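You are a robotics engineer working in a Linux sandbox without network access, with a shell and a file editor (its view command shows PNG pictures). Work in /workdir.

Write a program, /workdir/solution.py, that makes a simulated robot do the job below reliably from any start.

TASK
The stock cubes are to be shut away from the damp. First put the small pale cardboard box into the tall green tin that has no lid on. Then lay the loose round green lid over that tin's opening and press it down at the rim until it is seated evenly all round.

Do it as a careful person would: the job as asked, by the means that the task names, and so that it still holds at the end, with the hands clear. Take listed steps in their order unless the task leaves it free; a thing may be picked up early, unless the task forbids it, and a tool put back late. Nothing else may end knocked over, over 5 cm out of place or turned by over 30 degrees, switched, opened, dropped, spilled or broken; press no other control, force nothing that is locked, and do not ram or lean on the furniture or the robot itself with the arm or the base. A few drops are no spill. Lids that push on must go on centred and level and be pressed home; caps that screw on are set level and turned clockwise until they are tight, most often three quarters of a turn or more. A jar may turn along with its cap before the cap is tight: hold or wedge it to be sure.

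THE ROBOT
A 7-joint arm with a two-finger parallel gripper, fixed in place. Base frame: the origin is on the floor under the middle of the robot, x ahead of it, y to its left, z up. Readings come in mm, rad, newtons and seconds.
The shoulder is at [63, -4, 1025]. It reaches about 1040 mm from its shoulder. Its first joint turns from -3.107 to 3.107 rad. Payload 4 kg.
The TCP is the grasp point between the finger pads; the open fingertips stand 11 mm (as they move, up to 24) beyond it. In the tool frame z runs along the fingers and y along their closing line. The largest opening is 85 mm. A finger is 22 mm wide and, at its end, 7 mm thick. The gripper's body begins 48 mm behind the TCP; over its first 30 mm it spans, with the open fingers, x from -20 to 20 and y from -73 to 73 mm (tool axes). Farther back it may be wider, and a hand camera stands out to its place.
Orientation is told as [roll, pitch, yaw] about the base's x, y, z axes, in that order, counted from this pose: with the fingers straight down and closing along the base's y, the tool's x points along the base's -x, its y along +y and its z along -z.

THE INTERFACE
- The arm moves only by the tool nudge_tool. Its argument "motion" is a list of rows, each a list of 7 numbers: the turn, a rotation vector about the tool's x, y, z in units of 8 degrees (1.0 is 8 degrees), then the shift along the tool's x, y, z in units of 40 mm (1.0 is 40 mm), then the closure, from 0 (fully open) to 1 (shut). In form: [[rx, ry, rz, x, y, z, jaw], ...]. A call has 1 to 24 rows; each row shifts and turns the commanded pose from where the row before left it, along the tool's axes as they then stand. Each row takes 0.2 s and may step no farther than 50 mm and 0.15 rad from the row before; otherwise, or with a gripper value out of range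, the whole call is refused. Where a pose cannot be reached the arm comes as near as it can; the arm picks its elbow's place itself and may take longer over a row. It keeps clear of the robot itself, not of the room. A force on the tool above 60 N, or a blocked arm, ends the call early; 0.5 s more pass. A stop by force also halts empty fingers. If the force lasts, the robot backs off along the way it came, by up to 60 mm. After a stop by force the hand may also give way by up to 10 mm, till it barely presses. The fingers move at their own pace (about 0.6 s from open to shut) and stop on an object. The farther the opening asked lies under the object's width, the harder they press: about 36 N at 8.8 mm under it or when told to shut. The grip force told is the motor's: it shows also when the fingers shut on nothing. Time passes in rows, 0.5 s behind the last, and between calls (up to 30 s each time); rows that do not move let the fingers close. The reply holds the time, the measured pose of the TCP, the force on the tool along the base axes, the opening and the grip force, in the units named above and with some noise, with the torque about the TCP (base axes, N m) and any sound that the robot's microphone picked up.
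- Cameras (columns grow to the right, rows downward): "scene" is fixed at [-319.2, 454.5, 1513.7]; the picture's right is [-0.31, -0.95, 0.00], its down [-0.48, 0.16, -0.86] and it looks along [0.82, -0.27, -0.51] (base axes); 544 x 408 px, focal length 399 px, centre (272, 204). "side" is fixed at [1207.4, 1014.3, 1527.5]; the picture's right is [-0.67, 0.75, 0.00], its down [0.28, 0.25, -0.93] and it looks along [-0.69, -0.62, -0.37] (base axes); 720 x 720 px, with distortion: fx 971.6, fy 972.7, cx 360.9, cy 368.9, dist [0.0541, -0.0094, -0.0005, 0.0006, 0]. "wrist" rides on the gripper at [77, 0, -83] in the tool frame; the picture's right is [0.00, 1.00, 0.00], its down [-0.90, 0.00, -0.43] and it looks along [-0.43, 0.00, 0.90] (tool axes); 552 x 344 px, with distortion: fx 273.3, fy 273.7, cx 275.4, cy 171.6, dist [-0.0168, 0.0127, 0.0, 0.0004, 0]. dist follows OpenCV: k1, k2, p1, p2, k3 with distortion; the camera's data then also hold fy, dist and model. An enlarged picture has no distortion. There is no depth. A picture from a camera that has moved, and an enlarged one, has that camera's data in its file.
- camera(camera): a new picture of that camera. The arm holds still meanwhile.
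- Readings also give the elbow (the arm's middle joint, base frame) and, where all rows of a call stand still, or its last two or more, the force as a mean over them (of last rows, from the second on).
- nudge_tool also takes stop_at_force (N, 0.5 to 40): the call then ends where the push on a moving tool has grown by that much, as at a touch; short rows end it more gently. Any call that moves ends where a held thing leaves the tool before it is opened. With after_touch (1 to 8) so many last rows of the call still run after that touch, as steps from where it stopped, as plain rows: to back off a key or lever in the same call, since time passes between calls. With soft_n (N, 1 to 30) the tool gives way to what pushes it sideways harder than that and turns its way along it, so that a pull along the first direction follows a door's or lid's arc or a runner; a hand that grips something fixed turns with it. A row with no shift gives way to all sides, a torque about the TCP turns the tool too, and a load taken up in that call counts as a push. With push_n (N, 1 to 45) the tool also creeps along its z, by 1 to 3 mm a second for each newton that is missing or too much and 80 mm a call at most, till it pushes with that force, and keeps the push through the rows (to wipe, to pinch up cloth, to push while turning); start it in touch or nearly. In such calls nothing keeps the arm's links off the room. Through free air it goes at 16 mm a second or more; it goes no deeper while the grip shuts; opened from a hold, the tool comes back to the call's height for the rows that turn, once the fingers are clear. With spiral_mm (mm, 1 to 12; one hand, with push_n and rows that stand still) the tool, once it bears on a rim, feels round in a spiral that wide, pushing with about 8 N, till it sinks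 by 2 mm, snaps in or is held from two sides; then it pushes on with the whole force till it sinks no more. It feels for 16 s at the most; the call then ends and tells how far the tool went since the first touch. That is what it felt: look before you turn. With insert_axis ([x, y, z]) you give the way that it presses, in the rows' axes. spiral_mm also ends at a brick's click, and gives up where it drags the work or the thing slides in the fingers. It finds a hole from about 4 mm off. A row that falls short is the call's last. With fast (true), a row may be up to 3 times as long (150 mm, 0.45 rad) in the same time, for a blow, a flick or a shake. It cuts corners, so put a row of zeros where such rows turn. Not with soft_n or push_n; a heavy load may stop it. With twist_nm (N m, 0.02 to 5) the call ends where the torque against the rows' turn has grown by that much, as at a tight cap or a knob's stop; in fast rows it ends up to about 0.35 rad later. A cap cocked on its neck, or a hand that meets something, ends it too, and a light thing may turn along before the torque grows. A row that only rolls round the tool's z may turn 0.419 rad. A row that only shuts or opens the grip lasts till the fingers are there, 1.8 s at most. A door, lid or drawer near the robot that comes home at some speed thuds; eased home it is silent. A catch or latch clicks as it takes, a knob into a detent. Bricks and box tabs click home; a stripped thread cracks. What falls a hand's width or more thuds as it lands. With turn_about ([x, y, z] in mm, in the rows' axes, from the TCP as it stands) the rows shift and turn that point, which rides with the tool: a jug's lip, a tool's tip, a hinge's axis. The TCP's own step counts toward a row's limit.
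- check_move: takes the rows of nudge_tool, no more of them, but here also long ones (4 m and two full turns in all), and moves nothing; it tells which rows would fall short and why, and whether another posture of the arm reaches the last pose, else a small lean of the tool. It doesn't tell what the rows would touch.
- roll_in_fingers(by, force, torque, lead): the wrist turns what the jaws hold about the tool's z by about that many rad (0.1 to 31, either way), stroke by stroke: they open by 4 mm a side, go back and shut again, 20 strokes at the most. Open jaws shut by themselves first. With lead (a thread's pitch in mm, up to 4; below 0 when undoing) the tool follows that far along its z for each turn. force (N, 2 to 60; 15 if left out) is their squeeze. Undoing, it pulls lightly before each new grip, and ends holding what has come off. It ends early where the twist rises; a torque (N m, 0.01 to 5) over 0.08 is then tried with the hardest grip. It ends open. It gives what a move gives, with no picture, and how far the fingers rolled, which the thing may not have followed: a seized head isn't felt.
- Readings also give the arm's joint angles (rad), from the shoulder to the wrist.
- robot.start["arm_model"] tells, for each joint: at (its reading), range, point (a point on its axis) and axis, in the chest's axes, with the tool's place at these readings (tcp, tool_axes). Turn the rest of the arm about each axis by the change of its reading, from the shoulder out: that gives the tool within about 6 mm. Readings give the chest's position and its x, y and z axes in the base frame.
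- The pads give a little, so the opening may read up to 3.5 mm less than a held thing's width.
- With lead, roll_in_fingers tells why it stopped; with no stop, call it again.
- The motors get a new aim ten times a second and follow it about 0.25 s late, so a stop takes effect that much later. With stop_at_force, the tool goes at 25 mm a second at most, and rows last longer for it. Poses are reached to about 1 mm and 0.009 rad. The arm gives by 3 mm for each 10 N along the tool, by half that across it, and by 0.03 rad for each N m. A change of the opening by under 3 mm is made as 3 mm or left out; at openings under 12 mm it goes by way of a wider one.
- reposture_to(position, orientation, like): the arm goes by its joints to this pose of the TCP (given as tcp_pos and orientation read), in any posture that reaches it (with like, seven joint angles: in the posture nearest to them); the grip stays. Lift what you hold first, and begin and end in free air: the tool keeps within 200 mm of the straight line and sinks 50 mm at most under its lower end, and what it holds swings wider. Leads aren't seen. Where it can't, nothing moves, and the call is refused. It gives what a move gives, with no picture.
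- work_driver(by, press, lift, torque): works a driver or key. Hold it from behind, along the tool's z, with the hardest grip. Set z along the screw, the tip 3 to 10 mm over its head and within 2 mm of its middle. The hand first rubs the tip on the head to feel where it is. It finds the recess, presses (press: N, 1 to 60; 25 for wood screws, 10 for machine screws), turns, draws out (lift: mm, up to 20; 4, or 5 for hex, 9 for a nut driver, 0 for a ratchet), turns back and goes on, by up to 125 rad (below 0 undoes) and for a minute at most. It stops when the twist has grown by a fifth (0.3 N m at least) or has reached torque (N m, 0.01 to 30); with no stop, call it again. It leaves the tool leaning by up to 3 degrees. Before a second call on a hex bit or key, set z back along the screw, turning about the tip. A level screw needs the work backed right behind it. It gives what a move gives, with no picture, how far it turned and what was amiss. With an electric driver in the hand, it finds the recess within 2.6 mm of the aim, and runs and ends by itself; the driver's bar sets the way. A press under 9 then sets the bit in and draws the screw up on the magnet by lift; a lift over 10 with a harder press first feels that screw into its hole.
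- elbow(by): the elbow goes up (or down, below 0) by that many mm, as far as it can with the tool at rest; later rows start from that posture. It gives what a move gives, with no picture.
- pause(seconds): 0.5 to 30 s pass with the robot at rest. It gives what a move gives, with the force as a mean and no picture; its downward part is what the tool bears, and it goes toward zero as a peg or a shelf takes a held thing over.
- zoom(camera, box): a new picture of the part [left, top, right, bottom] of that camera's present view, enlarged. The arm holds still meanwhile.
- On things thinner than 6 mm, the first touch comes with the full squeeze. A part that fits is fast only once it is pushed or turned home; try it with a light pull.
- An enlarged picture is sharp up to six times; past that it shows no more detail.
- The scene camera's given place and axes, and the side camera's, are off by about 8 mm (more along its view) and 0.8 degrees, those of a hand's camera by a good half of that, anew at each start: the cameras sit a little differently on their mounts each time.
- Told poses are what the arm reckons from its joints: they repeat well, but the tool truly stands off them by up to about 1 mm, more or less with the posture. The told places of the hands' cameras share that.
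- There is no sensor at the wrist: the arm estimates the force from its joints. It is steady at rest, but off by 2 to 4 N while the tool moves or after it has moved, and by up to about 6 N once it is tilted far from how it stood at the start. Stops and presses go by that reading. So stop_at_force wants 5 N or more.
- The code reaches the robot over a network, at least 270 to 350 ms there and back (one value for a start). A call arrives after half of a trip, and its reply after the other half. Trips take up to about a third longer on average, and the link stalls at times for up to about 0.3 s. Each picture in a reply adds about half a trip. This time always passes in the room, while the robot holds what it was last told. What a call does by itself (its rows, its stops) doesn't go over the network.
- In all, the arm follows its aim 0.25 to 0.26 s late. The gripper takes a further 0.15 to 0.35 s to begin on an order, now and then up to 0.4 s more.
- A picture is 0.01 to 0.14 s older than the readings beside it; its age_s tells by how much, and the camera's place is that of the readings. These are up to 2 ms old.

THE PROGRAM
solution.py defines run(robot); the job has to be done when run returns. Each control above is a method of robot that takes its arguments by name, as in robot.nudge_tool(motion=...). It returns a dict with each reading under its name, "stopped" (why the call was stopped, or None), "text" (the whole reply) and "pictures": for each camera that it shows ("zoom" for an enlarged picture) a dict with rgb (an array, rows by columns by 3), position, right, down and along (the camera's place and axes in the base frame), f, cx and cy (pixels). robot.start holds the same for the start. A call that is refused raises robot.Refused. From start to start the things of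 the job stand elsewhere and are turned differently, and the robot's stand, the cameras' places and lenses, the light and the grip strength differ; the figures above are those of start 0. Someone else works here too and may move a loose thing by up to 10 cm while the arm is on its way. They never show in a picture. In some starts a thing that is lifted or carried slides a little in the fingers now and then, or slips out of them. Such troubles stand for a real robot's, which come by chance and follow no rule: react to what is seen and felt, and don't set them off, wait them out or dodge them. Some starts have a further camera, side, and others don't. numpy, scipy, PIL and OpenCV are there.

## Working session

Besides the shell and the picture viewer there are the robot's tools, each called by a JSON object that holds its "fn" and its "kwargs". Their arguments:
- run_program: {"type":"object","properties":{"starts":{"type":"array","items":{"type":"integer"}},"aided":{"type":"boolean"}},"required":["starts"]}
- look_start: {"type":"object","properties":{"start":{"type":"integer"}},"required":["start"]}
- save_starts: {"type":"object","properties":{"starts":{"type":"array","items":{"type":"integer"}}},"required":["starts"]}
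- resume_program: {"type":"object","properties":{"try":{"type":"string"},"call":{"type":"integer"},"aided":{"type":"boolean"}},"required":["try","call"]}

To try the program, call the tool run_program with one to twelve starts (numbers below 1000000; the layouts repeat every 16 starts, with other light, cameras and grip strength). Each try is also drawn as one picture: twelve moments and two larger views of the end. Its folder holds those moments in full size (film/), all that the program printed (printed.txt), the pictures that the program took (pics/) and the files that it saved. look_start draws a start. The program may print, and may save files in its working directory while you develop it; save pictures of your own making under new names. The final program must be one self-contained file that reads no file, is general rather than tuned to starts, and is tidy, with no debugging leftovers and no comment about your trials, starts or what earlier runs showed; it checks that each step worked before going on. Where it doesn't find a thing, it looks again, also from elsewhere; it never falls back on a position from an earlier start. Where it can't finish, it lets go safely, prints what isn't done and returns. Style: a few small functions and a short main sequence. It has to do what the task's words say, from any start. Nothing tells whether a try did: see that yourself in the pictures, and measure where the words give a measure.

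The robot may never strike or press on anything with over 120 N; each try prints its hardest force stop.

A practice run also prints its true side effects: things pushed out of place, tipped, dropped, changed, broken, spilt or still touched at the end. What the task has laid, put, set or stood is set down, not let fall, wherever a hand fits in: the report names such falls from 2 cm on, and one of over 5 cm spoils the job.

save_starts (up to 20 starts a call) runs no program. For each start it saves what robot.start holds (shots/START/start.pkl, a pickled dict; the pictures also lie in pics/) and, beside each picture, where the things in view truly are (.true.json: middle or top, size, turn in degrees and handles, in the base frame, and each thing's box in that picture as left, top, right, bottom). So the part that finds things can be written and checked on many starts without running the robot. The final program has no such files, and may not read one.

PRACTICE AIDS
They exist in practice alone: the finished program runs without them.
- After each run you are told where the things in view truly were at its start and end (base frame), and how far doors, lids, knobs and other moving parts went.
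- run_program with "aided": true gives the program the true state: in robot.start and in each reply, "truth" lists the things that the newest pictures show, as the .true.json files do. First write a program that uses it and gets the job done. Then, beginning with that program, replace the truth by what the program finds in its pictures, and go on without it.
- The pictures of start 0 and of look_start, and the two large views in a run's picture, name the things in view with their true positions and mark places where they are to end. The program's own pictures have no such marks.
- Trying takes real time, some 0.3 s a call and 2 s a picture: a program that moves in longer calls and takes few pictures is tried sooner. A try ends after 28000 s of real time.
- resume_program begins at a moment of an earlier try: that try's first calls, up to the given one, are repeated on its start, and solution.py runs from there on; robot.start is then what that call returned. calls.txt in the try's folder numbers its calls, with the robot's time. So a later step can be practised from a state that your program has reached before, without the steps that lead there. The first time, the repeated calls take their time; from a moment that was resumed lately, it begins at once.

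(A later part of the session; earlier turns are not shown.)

```bash
cd /workdir && cat src/20_seeing.py
```

```text
# ---------------------------------------------------------------- seeing

def camera_axes(picture):
    return np.array([picture["right"], picture["down"], picture["along"]], float)


def remounted(picture, mount):
    """The picture with its camera shifted and turned by the measured error of its mount."""
    axes = camera_axes(picture).T
    right, down, along = (axes @ turn(mount[3:])).T
    return dict(picture, position=picture["position"] + axes @ mount[:3], right=right, down=down, along=along)


def sample(picture, image, points):
    """The image's values where the points show in it; NaN for those out of view."""
    local = (points - picture["position"]) @ camera_axes(picture).T
    x, y = np.moveaxis(np.clip(local[..., :2] / np.maximum(local[..., 2:], 1e-6), -1.5, 1.5), -1, 0)
    k1, k2, p1, p2, k3 = picture.get("dist", np.zeros(5))
    r2 = x * x + y * y
    scale = 1 + k1 * r2 + k2 * r2 ** 2 + k3 * r2 ** 3
    column = picture["cx"] + picture["f"] * (x * scale + 2 * p1 * x * y + p2 * (r2 + 2 * x * x))
    row = picture["cy"] + picture.get("fy", picture["f"]) * (y * scale + 2 * p2 * x * y + p1 * (r2 + 2 * y * y))
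    return ndimage.map_coordinates(image, [row, column], order=1, cval=np.nan)


def channels(picture):
    return np.moveaxis(cv2.GaussianBlur(picture["rgb"].astype(np.float32) / 100, (0, 0), 0.7), -1, 0)


def paint(picture):
    """High on lit green paint, low in the dark of the tin and on all that is not green."""
    red, green, blue = channels(picture)
    return green - (red + blue) / 2


def greenness(picture):
    red, green, _ = channels(picture)
    return np.log((green + 0.2) / (red + 0.2))


def paleness(picture):
    red, green, blue = channels(picture)
    return (2 * np.minimum(red, green) + blue) / 3


def spokes(count, normal=UP):
    first = np.cross([0.0, 1.0, 0.0], normal)
    first /= np.linalg.norm(first)
    angles = np.linspace(0, 2 * np.pi, count, endpoint=False)[:, None]
    return np.cos(angles) * first + np.sin(angles) * np.cross(normal, first)


def ring(high, low):
    """A pattern, that is pairs of points, the first brighter than the second: here at two radii."""
    return np.stack([high * spokes(36), low * spokes(36)], 1)


def rectangle(length, width, yaw, margins):
    """The pattern of a rectangle that is brighter than what lies those margins outside it."""
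    pairs = []
    for side, (half, span) in enumerate([(length / 2, width), (width / 2, length)] * 2):
        outward, along = heading(yaw + side * np.pi / 2), heading(yaw + (side + 1) * np.pi / 2)
        for share, margin in product(np.linspace(-0.35, 0.35, min(5, int(span / 12))), margins):
            edge = half * outward + share * span * along
            pairs.append([edge - margins[0] * outward, edge + margin * outward])
    return np.array(pairs)


def level_grid(middle, cells, cell):
    steps = np.arange(-cells, cells + 1) * cell
    return middle + np.stack(np.meshgrid(steps, steps, [0.0], indexing="ij"), -1)[:, :, 0]


def best_match(picture, image, patterns, near, reach, cell):
    """Slide level patterns about a place: the score, middle and index of the one that fits best."""
    size, rim = int(reach / cell), int(np.abs(patterns).max() / cell) + 1
    grid = level_grid(near, size + rim, cell)
    windows = np.lib.stride_tricks.sliding_window_view(sample(picture, image, grid), (2 * size + 1,) * 2)
    matches = []
    for index, pattern in enumerate(patterns):
        i, j, _ = (rim + np.rint(pattern / cell).astype(int)).T
        falls = np.nan_to_num(windows[i[0], j[0]] - windows[i[1], j[1]])
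        scores = falls.mean(0) - falls.std(0) / 2
        i, j = np.unravel_index(scores.argmax(), scores.shape)
        matches.append((float(scores[i, j]), grid[rim + i, rim + j], index))
    return max(matches, key=lambda match: match[0])


def circle_edges(picture, image, centre, low, high, normal=UP):
    """Sight lines, in the camera's axes, to the first clear rise of the image from one radius to the other."""
    directions, radii = spokes(120, normal), np.linspace(low, high, int(5 * abs(high - low)))
    profiles = sample(picture, image, centre + directions[:, None] * radii[:, None])
    rises = np.nan_to_num(ndimage.gaussian_filter1d(profiles, 2, order=1))
    peaks = (rises == ndimage.maximum_filter1d(rises, 7)) & (rises > 0.25 * np.percentile(rises.max(1), 85))
    points = (centre + directions * radii[peaks.argmax(1), None])[peaks.any(1)]
    return (points - picture["position"]) @ camera_axes(picture).T


def distances(picture, sights, centre, normal=UP):
    """How far from the centre the sight lines cross its plane."""
    rays = sights @ camera_axes(picture)
    offset = picture["position"] - centre
    return np.linalg.norm(offset - rays * (offset @ normal / (rays @ normal))[:, None], axis=1)


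def robust_fit(misses, guess, **options):
    return optimize.least_squares(misses, guess, loss="cauchy", f_scale=0.5, **options)


def hole_edges(picture, top):
    return circle_edges(picture, paint(picture), top - NECK_DEPTH * UP, HOLE_RADIUS - 10, HOLE_RADIUS + 10)


def hole_misses(picture, sights, xy):
    """The dark of the opening is bounded by the neck's upper or lower edge, whichever hides more."""
    upper, lower = (distances(picture, sights, at_height(xy, z)) for z in (TIN_TOP, TIN_TOP - NECK_DEPTH))
    return np.maximum(upper, lower) - HOLE_RADIUS


def guess_tin(picture, near, reach):
    return best_match(picture, -paint(picture), [ring(HOLE_RADIUS - 12, HOLE_RADIUS + 12)], near, reach, 5)[:2]


def spot_outline(picture, near, reach):
    """The tin, by the square outline of its top."""
    yaws = np.radians(np.arange(0, 90, 2))
    squares = [rectangle(2 * TIN_HALF, 2 * TIN_HALF, yaw, [6]) for yaw in yaws]
    score, top, index = best_match(picture, paint(picture), squares, near, reach, 2)
    note("outline", score, top - near)
    return Thing(top, yaws[index])


def spot_tin(picture, near):
    """The open tin, by the edge of its opening."""
    for reach in (30, 300):
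        score, top = guess_tin(picture, near, reach)
        sights = hole_edges(picture, top)
        note("tin", score, top)
        if score > 0.03 and len(sights) >= 45:
            fit = robust_fit(lambda xy: hole_misses(picture, sights, xy), top[:2])
            note("tin fit", fit.x, np.sum(np.abs(fit.fun) < 2.5), len(fit.fun))
            if np.sum(np.abs(fit.fun) < 2.5) >= max(45, 0.65 * len(sights)):
                top = at_height(fit.x, TIN_TOP)
                return Thing(top, spot_outline(picture, top, 4).yaw)
    return None


def spot_box(picture, near):
    """The box standing or lying at the height of that place."""
    def match(size, yaws, near, reach, cell, margins):
        patterns = [rectangle(*size[:2], yaw, margins) for yaw in yaws]
        score, top, index = best_match(picture, paleness(picture), patterns, near, reach, cell)
        return score, Thing(top, yaws[index], size)

    level = TIN_TOP if near[2] >= TIN_TOP else TABLE
    score, box = max((match(size, np.radians(np.arange(0, 180, 12)), at_height(near, level + size[2]), 260, 4, [7, 20])
                      for size in BOX_SIZES), key=lambda found: found[0])
    note("box", score, box)
    if score < 0.7:
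        return None
    return match(box.size, box.yaw + np.radians(np.arange(-12, 13, 2)), box.top, 12, 1, [3, 6])[1]


def shows_box(picture, tin):
    """Whether a patch of other colour shows on the tin's plain floor."""
    floor = sample(picture, greenness(picture), level_grid(at_height(tin.top, TABLE + 40), 30, 2))
    patches = ndimage.gaussian_filter(floor, 1.5) - ndimage.median_filter(floor, 25)
    note("inside", np.percentile(np.abs(patches), 99))
    return np.percentile(np.abs(patches), 99) > 0.035


def spot_lid(picture, near):
    """The lid lying on the table."""
    image = greenness(picture)
    score, top, _ = best_match(picture, image, [ring(LID_RADIUS - 5, LID_RADIUS + 5)],
                               at_height(near, TABLE + LID_HEIGHT), 300, 3)
    note("lid", score, top)
    if score < 0.08:
        return None
    sights = circle_edges(picture, image, top, LID_RADIUS + 7, LID_RADIUS - 7)
    fit = robust_fit(lambda xy: distances(picture, sights, at_height(xy, top[2])) - LID_RADIUS, top[:2])
    note("lid fit", fit.x, np.sum(np.abs(fit.fun) < 1.5), len(fit.fun))
    return Thing(at_height(fit.x, top[2]))


def spot_laid_lid(picture, tin):
    """The lid lying on the tin, by the dark groove inside its rim."""
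    score, top, _ = best_match(picture, paint(picture), [ring(GROOVE_RADIUS - 10, GROOVE_RADIUS)], tin.top, 120, 1.5)
    note("laid lid", score, guess_tin(picture, tin.top, 30)[0], top - tin.top)
    return Thing(top) if score > max(0.05, 0.35 * guess_tin(picture, tin.top, 30)[0]) else None


def spot_held_lid(picture, tcp, axes):
    """The middle and the downward axis, in the tool frame, of the lid pinched by its rim."""
    def pose(x):
        lid = turn([x[0], x[1], 0.0]) @ turn(x[2] * UP)
        return np.array([0.0, x[3] - 4, x[4] + PINCH_DEPTH]) + LID_RADIUS * lid[:, 1], lid[:, 2]

    def placed(x):
        middle, normal = pose(x)
        return tcp + axes @ middle, axes @ normal

    def contrast(x):
        middle, normal = placed(x)
        inside, outside = sample(picture, image, middle + np.multiply.outer([83.0, 89.0], spokes(48, normal)))
        return np.clip(np.nan_to_num(inside - outside), -0.25, 0.25).sum()

    image, swings = greenness(picture), np.arange(-0.36, 0.37, 0.06)
    x = max(product(np.arange(-0.1, 0.6, 0.05), swings, swings, [0.0], [0.0]), key=contrast)
    for span in (7, 4):
        middle, normal = placed(x)
        sights = circle_edges(picture, image, middle, LID_RADIUS + span, LID_RADIUS - span, normal)
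        fit = robust_fit(lambda x: np.r_[2 * (distances(picture, sights, *placed(x)) - LID_RADIUS), np.repeat(x[3:] / 4, 8)],
                         x, x_scale=[0.01, 0.01, 0.01, 1, 1])
        x = fit.x
    note("held", np.degrees(x[:3]).round(1), x[3:].round(1), np.sum(np.abs(fit.fun) < 1) - 16, len(sights), placed(x)[0].round(1), placed(x)[1].round(3))
    return pose(x)
```

```bash
cd /workdir && cat src/30_job.py; cat dev/spy.py dev/mk.sh dev/e14.py dev/rep.py dev/moves.py
```

```text
# ---------------------------------------------------------------- finding

def tin_places(arm, near):
    yield near
    yield guess_tin(arm.look("scene"), near, 400)[1]
    for swing in (0.0, 0.5, -0.5, 1.0, -1.0, 1.5, -1.5):
        yield at_height(SHOULDER + 480 * heading(bearing(near) + swing), TIN_TOP)


def find_tin(arm, near, yaw):
    """The open tin, measured from right above. Looks near the place first, then all round."""
    for place in tin_places(arm, near):
        with suppress(OutOfReach):
            for _ in range(3):
                arm.aim(place, 125, bearing(place) + yaw)
                tin = spot_tin(arm.look(), place)
                if tin is None:
                    break
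                if apart(tin.top, place) < 25:
                    return tin
                place = tin.top
    raise Trouble("the open tin is nowhere to be seen")


def calibrate(arm, tin):
    """Measure how the hand camera sits on its mount, from four views of the tin's opening."""
    arm.mount, views = np.zeros(6), []
    for yaw, distance in ((-1.0, 160), (-2.4, 105), (-3.9, 160), (-5.2, 105)):
        arm.aim(tin.top + 30 * heading(bearing(tin.top) + yaw - np.pi / 2), distance, bearing(tin.top) + yaw)
        picture = arm.look()
        views.append((picture, hole_edges(picture, guess_tin(picture, tin.top, 150)[1])))

    def misses(x):
        edges = [hole_misses(remounted(picture, x[2:] * MOUNT_SPREAD), sights, x[:2]) for picture, sights in views]
        return np.concatenate(edges + [x[2:] / 2] * 4)

    fit = robust_fit(misses, np.r_[tin.top[:2], np.zeros(6)])
    note("cal", fit.x.round(2), np.mean(np.abs(fit.fun) < 1))
    if np.mean(np.abs(fit.fun) < 1) < 0.75:
        raise Trouble("the hand camera's views of the tin do not agree")
    arm.mount = fit.x[2:] * MOUNT_SPREAD
    return Thing(at_height(fit.x, TIN_TOP), tin.yaw)


def survey(arm, _):
    guesses = [guess_tin(picture, at_height(SHOULDER, TIN_TOP), 800) for picture in arm.robot.start["pictures"].values()]
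    near = max(guesses, key=lambda guess: guess[0])[1]
    arm.unwind(at_height(SHOULDER + 420 * heading(bearing(near)), CRUISE + 60), bearing(near) - 1.0)
    return calibrate(arm, find_tin(arm, near, -1.0))


def search(arm, spot, tin, side):
    """Look down all round the tin, from the given side on, and at its top, until the thing shows."""
    around = [at_height(tin.top + radius * heading(bearing(tin.top) + side * angle), TABLE)
              for radius, angle in SEARCH_PLACES]
    for place in around + [tin.top]:
        with suppress(OutOfReach):
            arm.aim(place, CRUISE + 52 - place[2], bearing(tin.top, place))
            thing = spot(arm.look(), place)
            if thing is not None:
                return thing
    return None


def rated(grasps, tin):
    """The grasps that the arm can make, each with a rating for its ease and its room to the tin."""
    for point, axes, awkward in grasps:
        with suppress(OutOfReach):
            axes = leaned(point, axes)
            room = clearance(point, axes, tin)
            if room > 4 and abs(last_joint(point, yaw_of(axes))) < 2.8:
                yield Grasp(point, axes, min(room, 30) + min(room, 60) / 20 - awkward - 40 * abs(axes[2, 1]))


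def close_in(arm, thing, spot, grasps, tin):
    """Hover over the best grasp until a last look confirms the thing's place; gives both."""
    for _ in range(4):
        best = max(rated(grasps(thing), tin), key=lambda grasp: grasp.rating, default=None)
        if best is None:
            raise Trouble("the hand cannot get at it")
        note("grasp", clearance(best.point, best.axes, tin), best.rating, best.point, tilt_of(best.axes[:, 2]))
        arm.travel(best.point + 90 * UP, best.axes)
        before, thing = thing, spot(arm.look(), thing.top)
        if thing is None:
            break
        alike = [grasp for grasp in rated(grasps(thing), tin)
                 if apart(grasp.point, best.point) < 15 and np.trace(grasp.axes.T @ best.axes) > 2.85]
        if alike and thing.size == before.size:
            return thing, max(alike, key=lambda grasp: np.trace(grasp.axes.T @ best.axes))
    raise Trouble("it is no longer where it was seen")


# ---------------------------------------------------------------- the box

def box_grasps(box):
    """Grips across the box from above, upright or leaning."""
    point = box.top - min(15, box.size[2] - 22) * UP
    for flip, pitch, roll in product((0, np.pi), (0, 0.25, -0.25, 0.5, -0.5), (0, 0.2, -0.2, 0.4, -0.4)):
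        tilt = pitch * heading(box.yaw + np.pi / 2) + roll * heading(box.yaw)
        yield point, tool_axes(box.yaw + flip, tilt), 20 * abs(pitch) + 10 * abs(roll)


def take_box(arm, box, tin):
    box, (point, axes, _) = close_in(arm, box, spot_box, box_grasps, tin)
    width = box.size[1]
    arm.grip(width + 32)
    arm.move(point + 45 * UP, axes)
    if arm.touch(point, 4):
        arm.move(arm.tcp + 6 * UP)
    if arm.tcp[2] > point[2] + 20:
        raise Trouble("the fingers met something on the way down to the box")
    arm.take(width - 7, width - 4, width + 10)
    arm.rise()


def drop_in(arm, tin):
    """Lower the box as deep as the hand fits through the neck and let go; tells if it was heard to land."""
    axes = tool_axes(bearing(tin.top) + 2.0)
    arm.move(at_height(tin.top, CRUISE), axes)
    arm.move(tin.top + 80 * UP, axes)
    if arm.touch(tin.top - 70 * UP, 5) and arm.tcp[2] > TIN_TOP:
        raise Trouble("the box met the tin on the way in")
    arm.sounds = ""
    arm.release()
    arm.rise()
    return "thud" in arm.sounds


def look_down(arm, tin, distance, yaw):
    arm.grip(FULL_GAP)
    arm.aim(tin.top, distance, bearing(tin.top) + yaw)
    return arm.look()


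def stow_box(arm, tin):
    arm.grip(FULL_GAP)
    box, landed = search(arm, spot_box, tin, -1), False
    if box is not None:
        take_box(arm, box, tin)
        tin = find_tin(arm, tin.top, 2.0)
        landed = drop_in(arm, tin)
    if not (shows_box(look_down(arm, tin, 100, 2.0), tin) or landed):
        raise Trouble("the box is nowhere to be seen")
    return tin


# ---------------------------------------------------------------- the lid

def lid_grasps(lid):
    """Pinches of the rim, with the lid lying along the tool's y."""
    for swing in (0, -0.4, 0.4, -0.8, 0.8, -1.2, 1.2, -1.6, -2.0):
        inward = bearing(lid.top) + swing
        yield lid.top - RIM_RADIUS * heading(inward) + PINCH_DEPTH * UP, tool_axes(inward - np.pi / 2), 5 * abs(swing)


def take_lid(arm, tin):
    lid = search(arm, spot_lid, tin, 1)
    if lid is None:
        raise Trouble("the lid is nowhere to be seen")
    lid, (point, axes, _) = close_in(arm, lid, spot_lid, lid_grasps, tin)
    arm.grip(28)
    arm.move(point + 15 * UP, axes)
    if not arm.touch(point - 8 * UP) or arm.tcp[2] > point[2] + 2:
        raise Trouble("the fingers did not come down astride the lid's rim")
    arm.move(arm.tcp + 3 * UP, axes)
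    arm.take(0, 5, 13)
    arm.move(arm.tcp + 25 * UP)
    arm.move(at_height(arm.tcp + 25 * heading(bearing(lid.top, tin.top)), CRUISE))


def put_on(arm, tin):
    """Bring the held lid level over the opening and set it down there."""
    middle, normal = spot_held_lid(arm.look(), arm.tcp, arm.axes)
    tin = find_tin(arm, tin.top, -np.pi / 2)
    axes = tool_axes(bearing(tin.top) - np.pi / 2)
    axes = turn(-tilt_of(axes @ normal)) @ axes
    point = tin.top - axes @ middle + OFFSET()
    arm.move(point + 40 * UP, axes)
    arm.move(point + 18 * UP, axes)
    touched = arm.touch(point - 2 * UP)
    note("laid", touched, arm.tcp - point)
    arm.release()
    arm.move(arm.tcp + 30 * UP)
    return tin


def poise(arm, middle, radius, direction):
    """Hold the shut fingertips over a place on a circle, lying along it; gives the TCP that puts them there."""
    place = middle + radius * heading(direction)
    yaw = min(direction + np.pi / 2, direction - np.pi / 2, key=lambda yaw: abs(last_joint(place, yaw)))
    axes = leaned(place + 22 * UP, tool_axes(yaw), (0.0, 0.0, FINGERTIP))
    tcp = place - FINGERTIP * axes[:, 2]
    arm.move(at_height(arm.tcp, max(arm.tcp[2], tcp[2] + 22)))
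    arm.move(tcp + 22 * UP, axes)
    arm.move(tcp + 14 * UP, axes)
    return tcp


def feel(arm, middle, radius, direction):
    """Rest the shut fingertips lightly on a place of the tin's top; gives the height there."""
    if not arm.touch(poise(arm, middle, radius, direction) - 12 * UP):
        raise Trouble("the fingertips did not find the tin's top where it was seen")
    t = arm.tip_height
    arm.push(6)
    note("felt", t - arm.tip_height) if abs(t - arm.tip_height) > 0.6 else None
    return arm.tip_height


def lay_lid(arm, tin):
    for _ in range(5):
        picture = look_down(arm, tin, 170, -np.pi / 2)
        outline = spot_outline(picture, tin.top, 110)
        tin = outline if apart(outline.top, tin.top) > 5 else tin
        lid = spot_laid_lid(picture, tin)
        if lid is None:
            take_lid(arm, tin)
            tin = put_on(arm, tin)
        elif apart(lid.top, tin.top) > 6:
            arm.grip(0)
            feel(arm, lid.top, 0, bearing(lid.top))
            arm.drag((tin.top - lid.top) * (1 - 2 / apart(lid.top, tin.top)))
            arm.back_off()
        else:
            return tin
    raise Trouble("the lid would not come to lie over the opening")


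def press_rim(arm, tin, direction, level):
    """Press firmly just inside the rim, where the tin's top is at that level; gives the depth reached."""
    tcp = poise(arm, at_height(tin.top, level), PRESS_RADIUS, direction)
    arm.follow([(tcp - (LAID_DEPTH + 3) * UP, arm.axes)], 2)
    first = arm.tip_height
    if arm.tip_height > level - LAID_DEPTH + 1:  # it rides on the neck here
        arm.drag(-4 * heading(direction))
        note("dragged", arm.tip_height - level)
    arm.push(20)
    arm.push(38)
    depth = level - arm.tip_height
    note("force", arm.state["force"])
    arm.back_off()
    note("pressed", first - level, -depth)
    return depth


def seat_lid(arm, tin):
    """Press all round the rim; the lid has to snap in and lie at its full depth everywhere."""
    arm.grip(0)
    corners = tin.yaw + np.pi / 4 + np.arange(4) * np.pi / 2
    heights = np.array([feel(arm, tin.top, CORNER_RADIUS, corner) for corner in corners])
    levels = heights.mean() + (heights - np.roll(heights, 2)) / 2 * PRESS_RADIUS / CORNER_RADIUS
    note("plate", heights - TIN_TOP)
    for _ in range(3):
        depths = [press_rim(arm, tin, corner, level) for corner, level in zip(corners, levels)]
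        if "snap" in arm.sounds and (min(depths) > HOME_DEPTH - 0.5 or _):
            arm.rise()
            look_down(arm, tin, 170, -np.pi / 2)
            return tin
    raise Trouble("the lid does not lie at its full depth all round")


# ---------------------------------------------------------------- the job

def let_go(arm):
    """Set any load down where it was taken, and lift the hand clear."""
    with suppress(Trouble):
        if arm.load:
            point, axes, _ = arm.load
            arm.travel(point + 50 * UP, axes)
            arm.touch(point, 3)
    with suppress(Trouble):
        arm.release()
        arm.rise()


def persist(step, arm, tin):
    for tries_left in reversed(range(4)):
        try:
            return step(arm, tin)
        except Trouble as trouble:
            note("TROUBLE", trouble)
            let_go(arm)
            if not tries_left:
                raise


def run(robot):
    steps = {"find the tin": survey, "put the box into the tin": stow_box,
             "lay the lid on": lay_lid, "press the lid home": seat_lid}
    arm, tin = Arm(robot), None
    for index, step in enumerate(steps.values()):
        try:
            tin = persist(step, arm, tin)
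        except Trouble as trouble:
            print(f"Not done: {', '.join(list(steps)[index:])} ({trouble}).")
            return
    print("The box is in the tin, and the lid is seated all round.")


import pickle as _pk
np.set_printoptions(suppress=True, precision=2, linewidth=200)
def _things(l):
    return [(t['name'].split()[-1], t.get('centre'), t.get('yaw'), t.get('tilt')) for t in l.get('truth', []) if t['name'].split()[-1] in ('box', 'tin', 'lid')]
class _Spy:
    def __init__(s, r): s.r = r; s.start = r.start; s.Refused = r.Refused; s.n = 0; s.log = open('log.txt', 'w'); s.dump(r.start); s.last = r.start
    def dump(s, l):
        if l.get('pictures'): _pk.dump({k: v for k, v in l.items() if k != 'arm_model'}, open('p%03d.pkl' % s.n, 'wb'))
    def __getattr__(s, n):
        def f(**k):
            l = getattr(s.r, n)(**k); s.n += 1
            import sys
            fr = sys._getframe(1); names = []
            while fr and fr.f_code.co_name != '_run': names.append(fr.f_code.co_name); fr = fr.f_back
            extra = [x[:110] for x in l['text'].split('\n') if x.startswith(('heard', 'out of'))]
            where = '/'.join(x for x in names[:0:-1][1:] if x not in ('follow', 'call'))
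            if 'tcp_pos' in l:
                s.last = l
                print(s.n, l.get('time'), where, n[:5], {a: (b if a != 'motion' else len(b)) for a, b in k.items()}, l.get('tcp_pos'), l.get('orientation'), 'F', l.get('force'), 'gap', l.get('finger_gap'), l.get('grip_force'), 'J', np.round(l.get('joint angles'), 1).tolist(), (l['stopped'] or '')[:70], extra or '', file=s.log, flush=True)
            else:
                print(s.n, where, n, k, extra or '', _things(l) or '', file=s.log, flush=True)
            s.dump({**{q: s.last.get(q) for q in ('tcp_pos', 'orientation', 'finger_gap')}, **l, 'where': where})
            return l
        return f
_main = run
def _run(robot):
    global _log
    spy = _Spy(robot); _log = spy.log
    return _main(spy)
def note(*a): print('   #', *[round(float(x), 2) if isinstance(x, float) else x for x in a], file=_log, flush=True)
run = _run
def OFFSET(): return np.zeros(3)
cd /workdir && cat src/*.py $@ dev/spy.py > solution.py
TOPS = np.array([[480.6, 330, -65], [364.3, 371.7, -146], [459, 308.5, -16], [453, 382, 135], [432, 278, 46], [594, 292, -60], [417, 346.8, 83]])
def run(robot):
    arm = Arm(robot); arm.jaw = 1.0
    t = TOPS[np.argmin(np.linalg.norm(TOPS[:, :2] - (arm.tcp + 21 * heading(bearing(arm.tcp) + np.pi / 2))[:2], axis=1))]
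    tin = lay_lid(arm, Thing(at_height(t, TIN_TOP), np.radians(t[2])))
    seat_lid(arm, tin)
import sys,glob,re
for d in sorted(glob.glob(f'runs/{sys.argv[1]}_start*'),key=lambda x:int(x.split('start')[1])):
    if len(sys.argv)>2 and d.split('start')[1] not in sys.argv[2:]: continue
    L=open(d+'/log.txt').read().split('\n'); out=[]; lid=None
    for l in L:
        m=re.search(r"\('lid', (\[.*?\]), [-\d.]+, (\d+)\)",l)
        if m: lid=(m.group(1).replace('.0','').replace(',',''),m.group(2))
        if 'heard' in l and not l.startswith('   #'): out.append('{%s@%s}'%(re.search(r'heard: ([^\']*)',l).group(1),l.split()[0]))
        if not l.startswith('   #'): continue
        w=l[5:]; v=w.replace('[',' ').replace(']',' ').replace(',',' ').split()
        if w.startswith('cal'): out.append('cal '+v[-1])
        elif w.startswith(('tin fit','lid fit')): out.append('('+'/'.join(v[-2:])+')')
        elif w.startswith(('tin','lid ','box')): out.append(v[0][0]+v[1])
        elif w.startswith('outline'):
            if max(abs(float(v[2])),abs(float(v[3])))>4: out.append('OUTLINE '+w[8:])
        elif w.startswith('grasp'): out.append('room%d'%float(v[1]))
        elif w.startswith('laid lid'): out.append('on %s/%s(%.0f,%.0f)'%(v[2],v[3],float(v[4]),float(v[5]))+(' T%s'%lid[0] if lid and float(v[2])>.1 else ''))
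        elif w.startswith('pressed'): out.append('%.1f>%.1f'%(float(v[1]),float(v[2])))
        elif w.startswith('force'): out.append('F%d'%(float(v[1])**2+float(v[2])**2)**.5)
        elif w.startswith('held'): out.append('held '+' '.join(v[1:8]))
        elif w.startswith('laid'): out.append('laid%s %.1f'%('' if v[1]=='True' else ' NOTOUCH',float(v[4])))
        elif w.startswith('plate'): out.append('plate '+' '.join('%.1f'%float(x) for x in v[1:]))
        else: out.append('| '+w)
    print(d.split('start')[1]+':',re.sub(r' +',' ',' '.join(out)),'END',*(lid or []))
import pickle,glob,sys,numpy as np
for d in sorted(sum((glob.glob(f'runs/{p}_start*') for p in sys.argv[1:]),[])):
    last={}; out=[]
    for f in sorted(glob.glob(d+'/p*.pkl')):
        l=pickle.load(open(f,'rb'))
        for t in l.get('truth',[]):
            n=t['name']; c=np.array(t.get('centre',t.get('top',[0,0,0])),float)
            if n.split()[-1] in ('box','tin','lid') and n in last and np.linalg.norm(c-last[n])>4 and abs(c[2]-last[n][2])<3 and c[2]<1000: out.append((f[-7:-4],n,last[n].tolist(),c.tolist()))
            last[n]=c
    print(d,out)
```

```bash
cd /workdir && sh dev/mk.sh && python -c "import ast;ast.parse(open('solution.py').read())" && echo ok
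```

```text
ok
```

{"fn": "run_program", "kwargs": {"starts": [32,33,34,35,36,37,38,39], "aided": true}}

```text
start 32: the program ran to its end; ended at 361 s after 178 calls; force stops 0; side effects: none; picture: runs/051_start32/film.png
truly, at the start (base frame, mm): stock cube box middle [550.0, 127.0, 756.0], turned -119.0 degrees; stained cracker tin middle [482.0, 329.0, 895.0], turned -65.0 degrees
truly, at the end (base frame, mm): stock cube box middle [499.0, 321.0, 761.0], turned -23.0 degrees; stained cracker tin middle [483.0, 329.0, 895.0], turned -65.0 degrees; stained tin lid middle [482.0, 328.0, 1068.0], turned 113.0 degrees
truly, parts that move: dial turns from 0 (shut) to 355 (open) degrees: 0 at the start, 0 to 0 on the way, 0 at the end
The box is in the tin, and the lid is seated all round.

start 33: the program ran to its end; ended at 375 s after 194 calls; force stops 0; side effects: none; picture: runs/051_start33/film.png
truly, at the start (base frame, mm): stock cube box middle [660.0, 154.0, 756.0], turned -156.0 degrees; stained cracker tin middle [458.0, 307.0, 894.0], turned -17.0 degrees
truly, at the end (base frame, mm): stock cube box middle [458.0, 307.0, 760.0], turned 152.0 degrees; stained cracker tin middle [458.0, 307.0, 894.0], turned -16.0 degrees; stained tin lid middle [458.0, 307.0, 1067.0], turned 99.0 degrees
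truly, parts that move: dial turns from 0 (shut) to 355 (open) degrees: 0 at the start, 0 to 0 on the way, 0 at the end
The box is in the tin, and the lid is seated all round.

start 34: the program ran to its end; ended at 273 s after 132 calls; force stops 0; side effects: none; picture: runs/051_start34/film.png
truly, at the start (base frame, mm): stock cube box middle [576.0, 213.0, 756.0], turned -34.0 degrees; stained cracker tin middle [453.0, 382.0, 894.0], turned 135.0 degrees
truly, at the end (base frame, mm): stock cube box middle [448.0, 383.0, 760.0], turned -21.0 degrees; stained cracker tin middle [453.0, 382.0, 894.0], turned 135.0 degrees; stained tin lid middle [453.0, 382.0, 1067.0], turned 115.0 degrees
truly, parts that move: dial turns from 0 (shut) to 355 (open) degrees: 0 at the start, 0 to 0 on the way, 0 at the end
The box is in the tin, and the lid is seated all round.

start 35: the program ran to its end; ended at 195 s after 94 calls; force stops 0; side effects: none; picture: runs/051_start35/film.png
truly, at the start (base frame, mm): stock cube box middle [598.0, 64.0, 756.0], turned 178.0 degrees; stained cracker tin middle [453.0, 247.0, 894.0], turned 165.0 degrees
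truly, at the end (base frame, mm): stock cube box middle [483.0, 226.0, 760.0], turned 144.0 degrees; stained cracker tin middle [453.0, 247.0, 894.0], turned 165.0 degrees
truly, parts that move: dial turns from 0 (shut) to 355 (open) degrees: 0 at the start, 0 to 0 on the way, 0 at the end
Not done: lay the lid on, press the lid home (the fingers did not come down astride the lid's rim).

start 36: the program ran to its end; ended at 314 s after 152 calls; force stops 0; side effects: none; picture: runs/051_start36/film.png
truly, at the start (base frame, mm): stock cube box middle [712.0, 149.0, 756.0], turned -12.0 degrees; stained cracker tin middle [480.0, 231.0, 894.0], turned -133.0 degrees
truly, at the end (base frame, mm): stock cube box middle [480.0, 233.0, 760.0], turned -36.0 degrees; stained cracker tin middle [481.0, 231.0, 894.0], turned -133.0 degrees; stained tin lid middle [481.0, 231.0, 1068.0], turned 104.0 degrees
truly, parts that move: dial turns from 0 (shut) to 355 (open) degrees: 0 at the start, 0 to 0 on the way, 0 at the end
The box is in the tin, and the lid is seated all round.

start 37: the program ran to its end; ended at 268 s after 122 calls; force stops 0; side effects: none; picture: runs/051_start37/film.png
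truly, at the start (base frame, mm): stock cube box middle [583.0, 63.0, 756.0], turned -57.0 degrees; stained cracker tin middle [467.0, 281.0, 894.0], turned -56.0 degrees
truly, at the end (base frame, mm): stock cube box middle [475.0, 275.0, 760.0], turned -31.0 degrees; stained cracker tin middle [467.0, 281.0, 894.0], turned -56.0 degrees; stained tin lid middle [467.0, 281.0, 1067.0], turned 100.0 degrees
truly, parts that move: dial turns from 0 (shut) to 355 (open) degrees: 0 at the start, 0 to 0 on the way, 0 at the end
The box is in the tin, and the lid is seated all round.

start 38: the program ran to its end; ended at 308 s after 147 calls; force stops 0; side effects: none; picture: runs/051_start38/film.png
truly, at the start (base frame, mm): stock cube box middle [570.0, 115.0, 756.0], turned 32.0 degrees; stained cracker tin middle [426.0, 328.0, 894.0], turned 153.0 degrees
truly, at the end (base frame, mm): stock cube box middle [422.0, 329.0, 760.0], turned -21.0 degrees; stained cracker tin middle [426.0, 328.0, 894.0], turned 153.0 degrees; stained tin lid middle [426.0, 329.0, 1068.0], turned 102.0 degrees
truly, parts that move: dial turns from 0 (shut) to 355 (open) degrees: 0 at the start, 0 to 0 on the way, 0 at the end
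The box is in the tin, and the lid is seated all round.

start 39: the program ran to its end; ended at 247 s after 122 calls; force stops 0; side effects: none; picture: runs/051_start39/film.png
truly, at the start (base frame, mm): stock cube box middle [683.0, 219.0, 756.0], turned -29.0 degrees; stained cracker tin middle [364.0, 371.0, 894.0], turned -146.0 degrees
truly, at the end (base frame, mm): stock cube box middle [362.0, 374.0, 760.0], turned -17.0 degrees; stained cracker tin middle [364.0, 372.0, 894.0], turned -146.0 degrees; stained tin lid middle [364.0, 371.0, 1066.0], turned 126.0 degrees
truly, parts that move: dial turns from 0 (shut) to 355 (open) degrees: 0 at the start, 0 to 0 on the way, 0 at the end
The box is in the tin, and the lid is seated all round.
```

```bash
cd /workdir && python dev/rep.py 051; python dev/moves.py 051
```

```text
32: t0.33 (100/110) cal 0.92 b0.93 room30 b1.29 t0.22 (103/104) {thud@35} | inside 0.076643065 on 0.03/0.42(-22,-81) l0.3 (60/120) room60 l0.37 (115/115) | TROUBLE the load slipped out of the fingers on 0.03/0.49(-22,-81) l0.25 (52/120) room62 l0.3 (113/113) | TROUBLE the load slipped out of the fingers on 0.03/0.45(-22,-81) l0.24 (59/120) room72 l0.27 (114/114) | TROUBLE the load slipped out of the fingers OUTLINE 0.24 [ 6. -2. 0.] on 0.03/0.47(-28,-80) l0.24 (63/120) room81 l0.27 (114/114) held 4.3 -0.8 0.3 -0.8 2.5 36 50 t0.1 (64/64) laid 2.7 on 0.13/0.18(0,2) T[482 328 1070] plate 1.9 0.7 0.2 1.4 F3 {snap@153} -3.1>-5.1 F4 -4.4>-5.6 F6 -4.6>-5.6 F6 -4.7>-6.1 END [482 328 1068] 1
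33: t0.28 (60/97) t0.28 (60/97) t0.3 (58/97) t0.3 (58/97) t0.34 (63/120) t0.34 (63/120) t-0.01 t0.29 (41/88) t-0.0 t0.01 t0.01 t0.02 t-0.0 t0.01 | TROUBLE the arm did not get where it was sent t0.3 (59/97) t0.3 (59/97) t0.29 (62/98) t0.29 (62/98) t0.33 (61/120) t0.33 (61/120) t-0.01 t0.29 (44/87) t-0.0 t0.01 t0.01 t0.02 t-0.0 t0.01 | TROUBLE the arm did not get where it was sent t0.28 (64/99) t0.28 (64/99) t0.29 (56/98) t0.29 (56/98) t0.31 (66/120) t0.31 (66/120) t-0.01 t0.28 (39/84) t-0.0 t0.01 t0.01 t0.02 t-0.0 t0.01 | TROUBLE the arm did not get where it was sent t0.28 (60/97) t0.28 (60/97) t0.28 (65/98) cal 0.92 b1.2 room32 b1.15 t0.28 (103/105) {thud@105} | inside 0.07475771 on 0.06/0.45(-68,-39) l0.32 (67/120) room123 l0.34 (114/114) held 3.4 -0.8 -0.8 0.8 0.1 50 58 t0.14 (79/81) laid 3.7 on 0.13/0.16(0,0) T[458 307 1068] plate -1.1 -1.0 -1.0 -1.7 F3 -3.1>-5.0 F6 -3.0>-5.0 {snap@182} F4 -3.4>-5.5 F4 -4.1>-4.7 END [458 307 1067] 0
34: t0.25 (74/120) t0.25 (74/120) t0.26 (79/115) cal 0.95 b0.85 room31 b0.69 | TROUBLE it is no longer where it was seen b0.88 room30 b0.82 t0.18 (95/97) {thud@42} | inside 0.09923859 on 0.04/0.34(76,2) l0.3 (71/120) room34 l0.33 (113/114) held 6.5 0.4 -5.3 -0.6 -0.7 26 62 t0.08 (65/65) laid 5.4 on 0.13/0.16(0,0) T[452 382 1068] plate -0.7 -0.0 -0.2 -0.6 F0 -2.8>-4.9 F3 -2.9>-5.1 {snap@119} F2 -3.3>-5.3 F0 -3.6>-4.5 END [453 382 1067] 0
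35: t0.3 (71/100) cal 0.94 b1.12 room45 b1.05 t0.18 (88/97) {thud@31} | inside 0.09831407 on 0.06/0.42(66,39) l0.34 (75/120) room116 l0.34 (114/114) held 6.6 0.4 -1.3 1.2 0.1 31 44 {thud@54} | TROUBLE the load slipped out of the fingers on 0.07/0.45(66,39) l0.19 (73/114) room93 l0.24 (104/106) | TROUBLE the fingers did not come down astride the lid's rim on 0.06/0.41(66,39) l0.19 (72/112) room90 l0.23 (102/104) | TROUBLE the fingers did not come down astride the lid's rim on 0.06/0.43(66,39) l0.18 (75/112) room89 l0.22 (103/106) | TROUBLE the fingers did not come down astride the lid's rim END [259 308 724] 0
36: t0.38 (114/120) cal 0.94 b1.04 room23 b1.3 t0.27 (92/94) {thud@35} | inside 0.08501565 on 0.04/0.46(78,2) l0.31 (58/120) room120 l0.32 (113/113) held 4.9 -0.7 -6.7 0.3 0.3 32 43 t0.07 (60/61) laid 6.2 on 0.15/0.15(-2,-2) T[478 230 1070] plate -0.8 -0.5 -0.9 -0.6 F3 {snap@99} -3.4>-5.2 F5 -2.8>-3.5 F4 -3.0>-3.6 F3 -2.8>-3.5 F3 -3.0>-3.6 F5 -2.8>-3.4 F3 -2.9>-3.5 F3 -2.7>-3.4 END [481 231 1068] 0
37: t0.42 (106/120) cal 0.93 b1.42 room69 b1.34 t0.26 (106/107) {thud@34} | inside 0.064126305 on 0.05/0.54(-15,-76) l0.31 (61/120) room96 l0.34 (114/114) held 8.1 -0.8 -2.3 -0.6 0.1 42 49 t0.1 (66/66) laid 4.6 on 0.15/0.17(0,0) T[467 281 1068] plate -0.5 -0.2 -0.3 -0.2 F2 -3.1>-5.2 F4 -3.2>-5.2 {snap@110} F4 -3.5>-5.3 F3 -4.1>-4.9 END [467 281 1067] 0
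38: t0.34 (93/105) cal 0.96 b1.14 room38 b0.89 t0.25 (96/97) {thud@32} | inside 0.08442856 on 0.05/0.52(26,-74) l0.31 (73/120) room101 l0.33 (112/113) held 6.7 0.1 0.5 -0.5 0.4 37 46 t0.1 (69/70) laid 4.3 on 0.14/0.18(0,0) T[425 328 1068] plate -0.1 -0.4 -0.2 -0.4 F1 {snap@93} -3.0>-5.1 F2 -2.9>-3.5 F3 -3.0>-3.5 F3 -2.9>-3.6 F4 -3.0>-3.8 F5 -2.7>-3.4 F3 -2.7>-3.4 F2 -2.9>-3.6 END [426 329 1068] 0
39: t0.37 (79/119) cal 0.94 b1.22 room102 b1.09 t0.29 (105/106) {thud@34} | inside 0.06261746 on 0.04/0.49(-15,-75) l0.3 (84/120) room34 l0.34 (114/114) held 8.6 -0.4 7.6 0.4 0.1 43 56 t0.15 (75/75) laid 4.7 on 0.17/0.21(0,0) T[364 372 1068] plate 0.0 -0.1 -0.1 -0.2 F5 {snap@97} -3.5>-5.7 F3 -5.1>-5.8 F6 -4.7>-5.4 F4 -5.0>-5.7 END [364 371 1066] 0
runs/051_start32 [('067', 'stained tin lid', [290.0, 502.0, 724.0], [241.0, 461.0, 724.0]), ('084', 'stained tin lid', [241.0, 461.0, 724.0], [230.0, 454.0, 724.0]), ('100', 'stained tin lid', [230.0, 454.0, 724.0], [225.0, 451.0, 724.0])]
runs/051_start33 []
runs/051_start34 []
runs/051_start35 []
runs/051_start36 []
runs/051_start37 []
runs/051_start38 []
runs/051_start39 []
```

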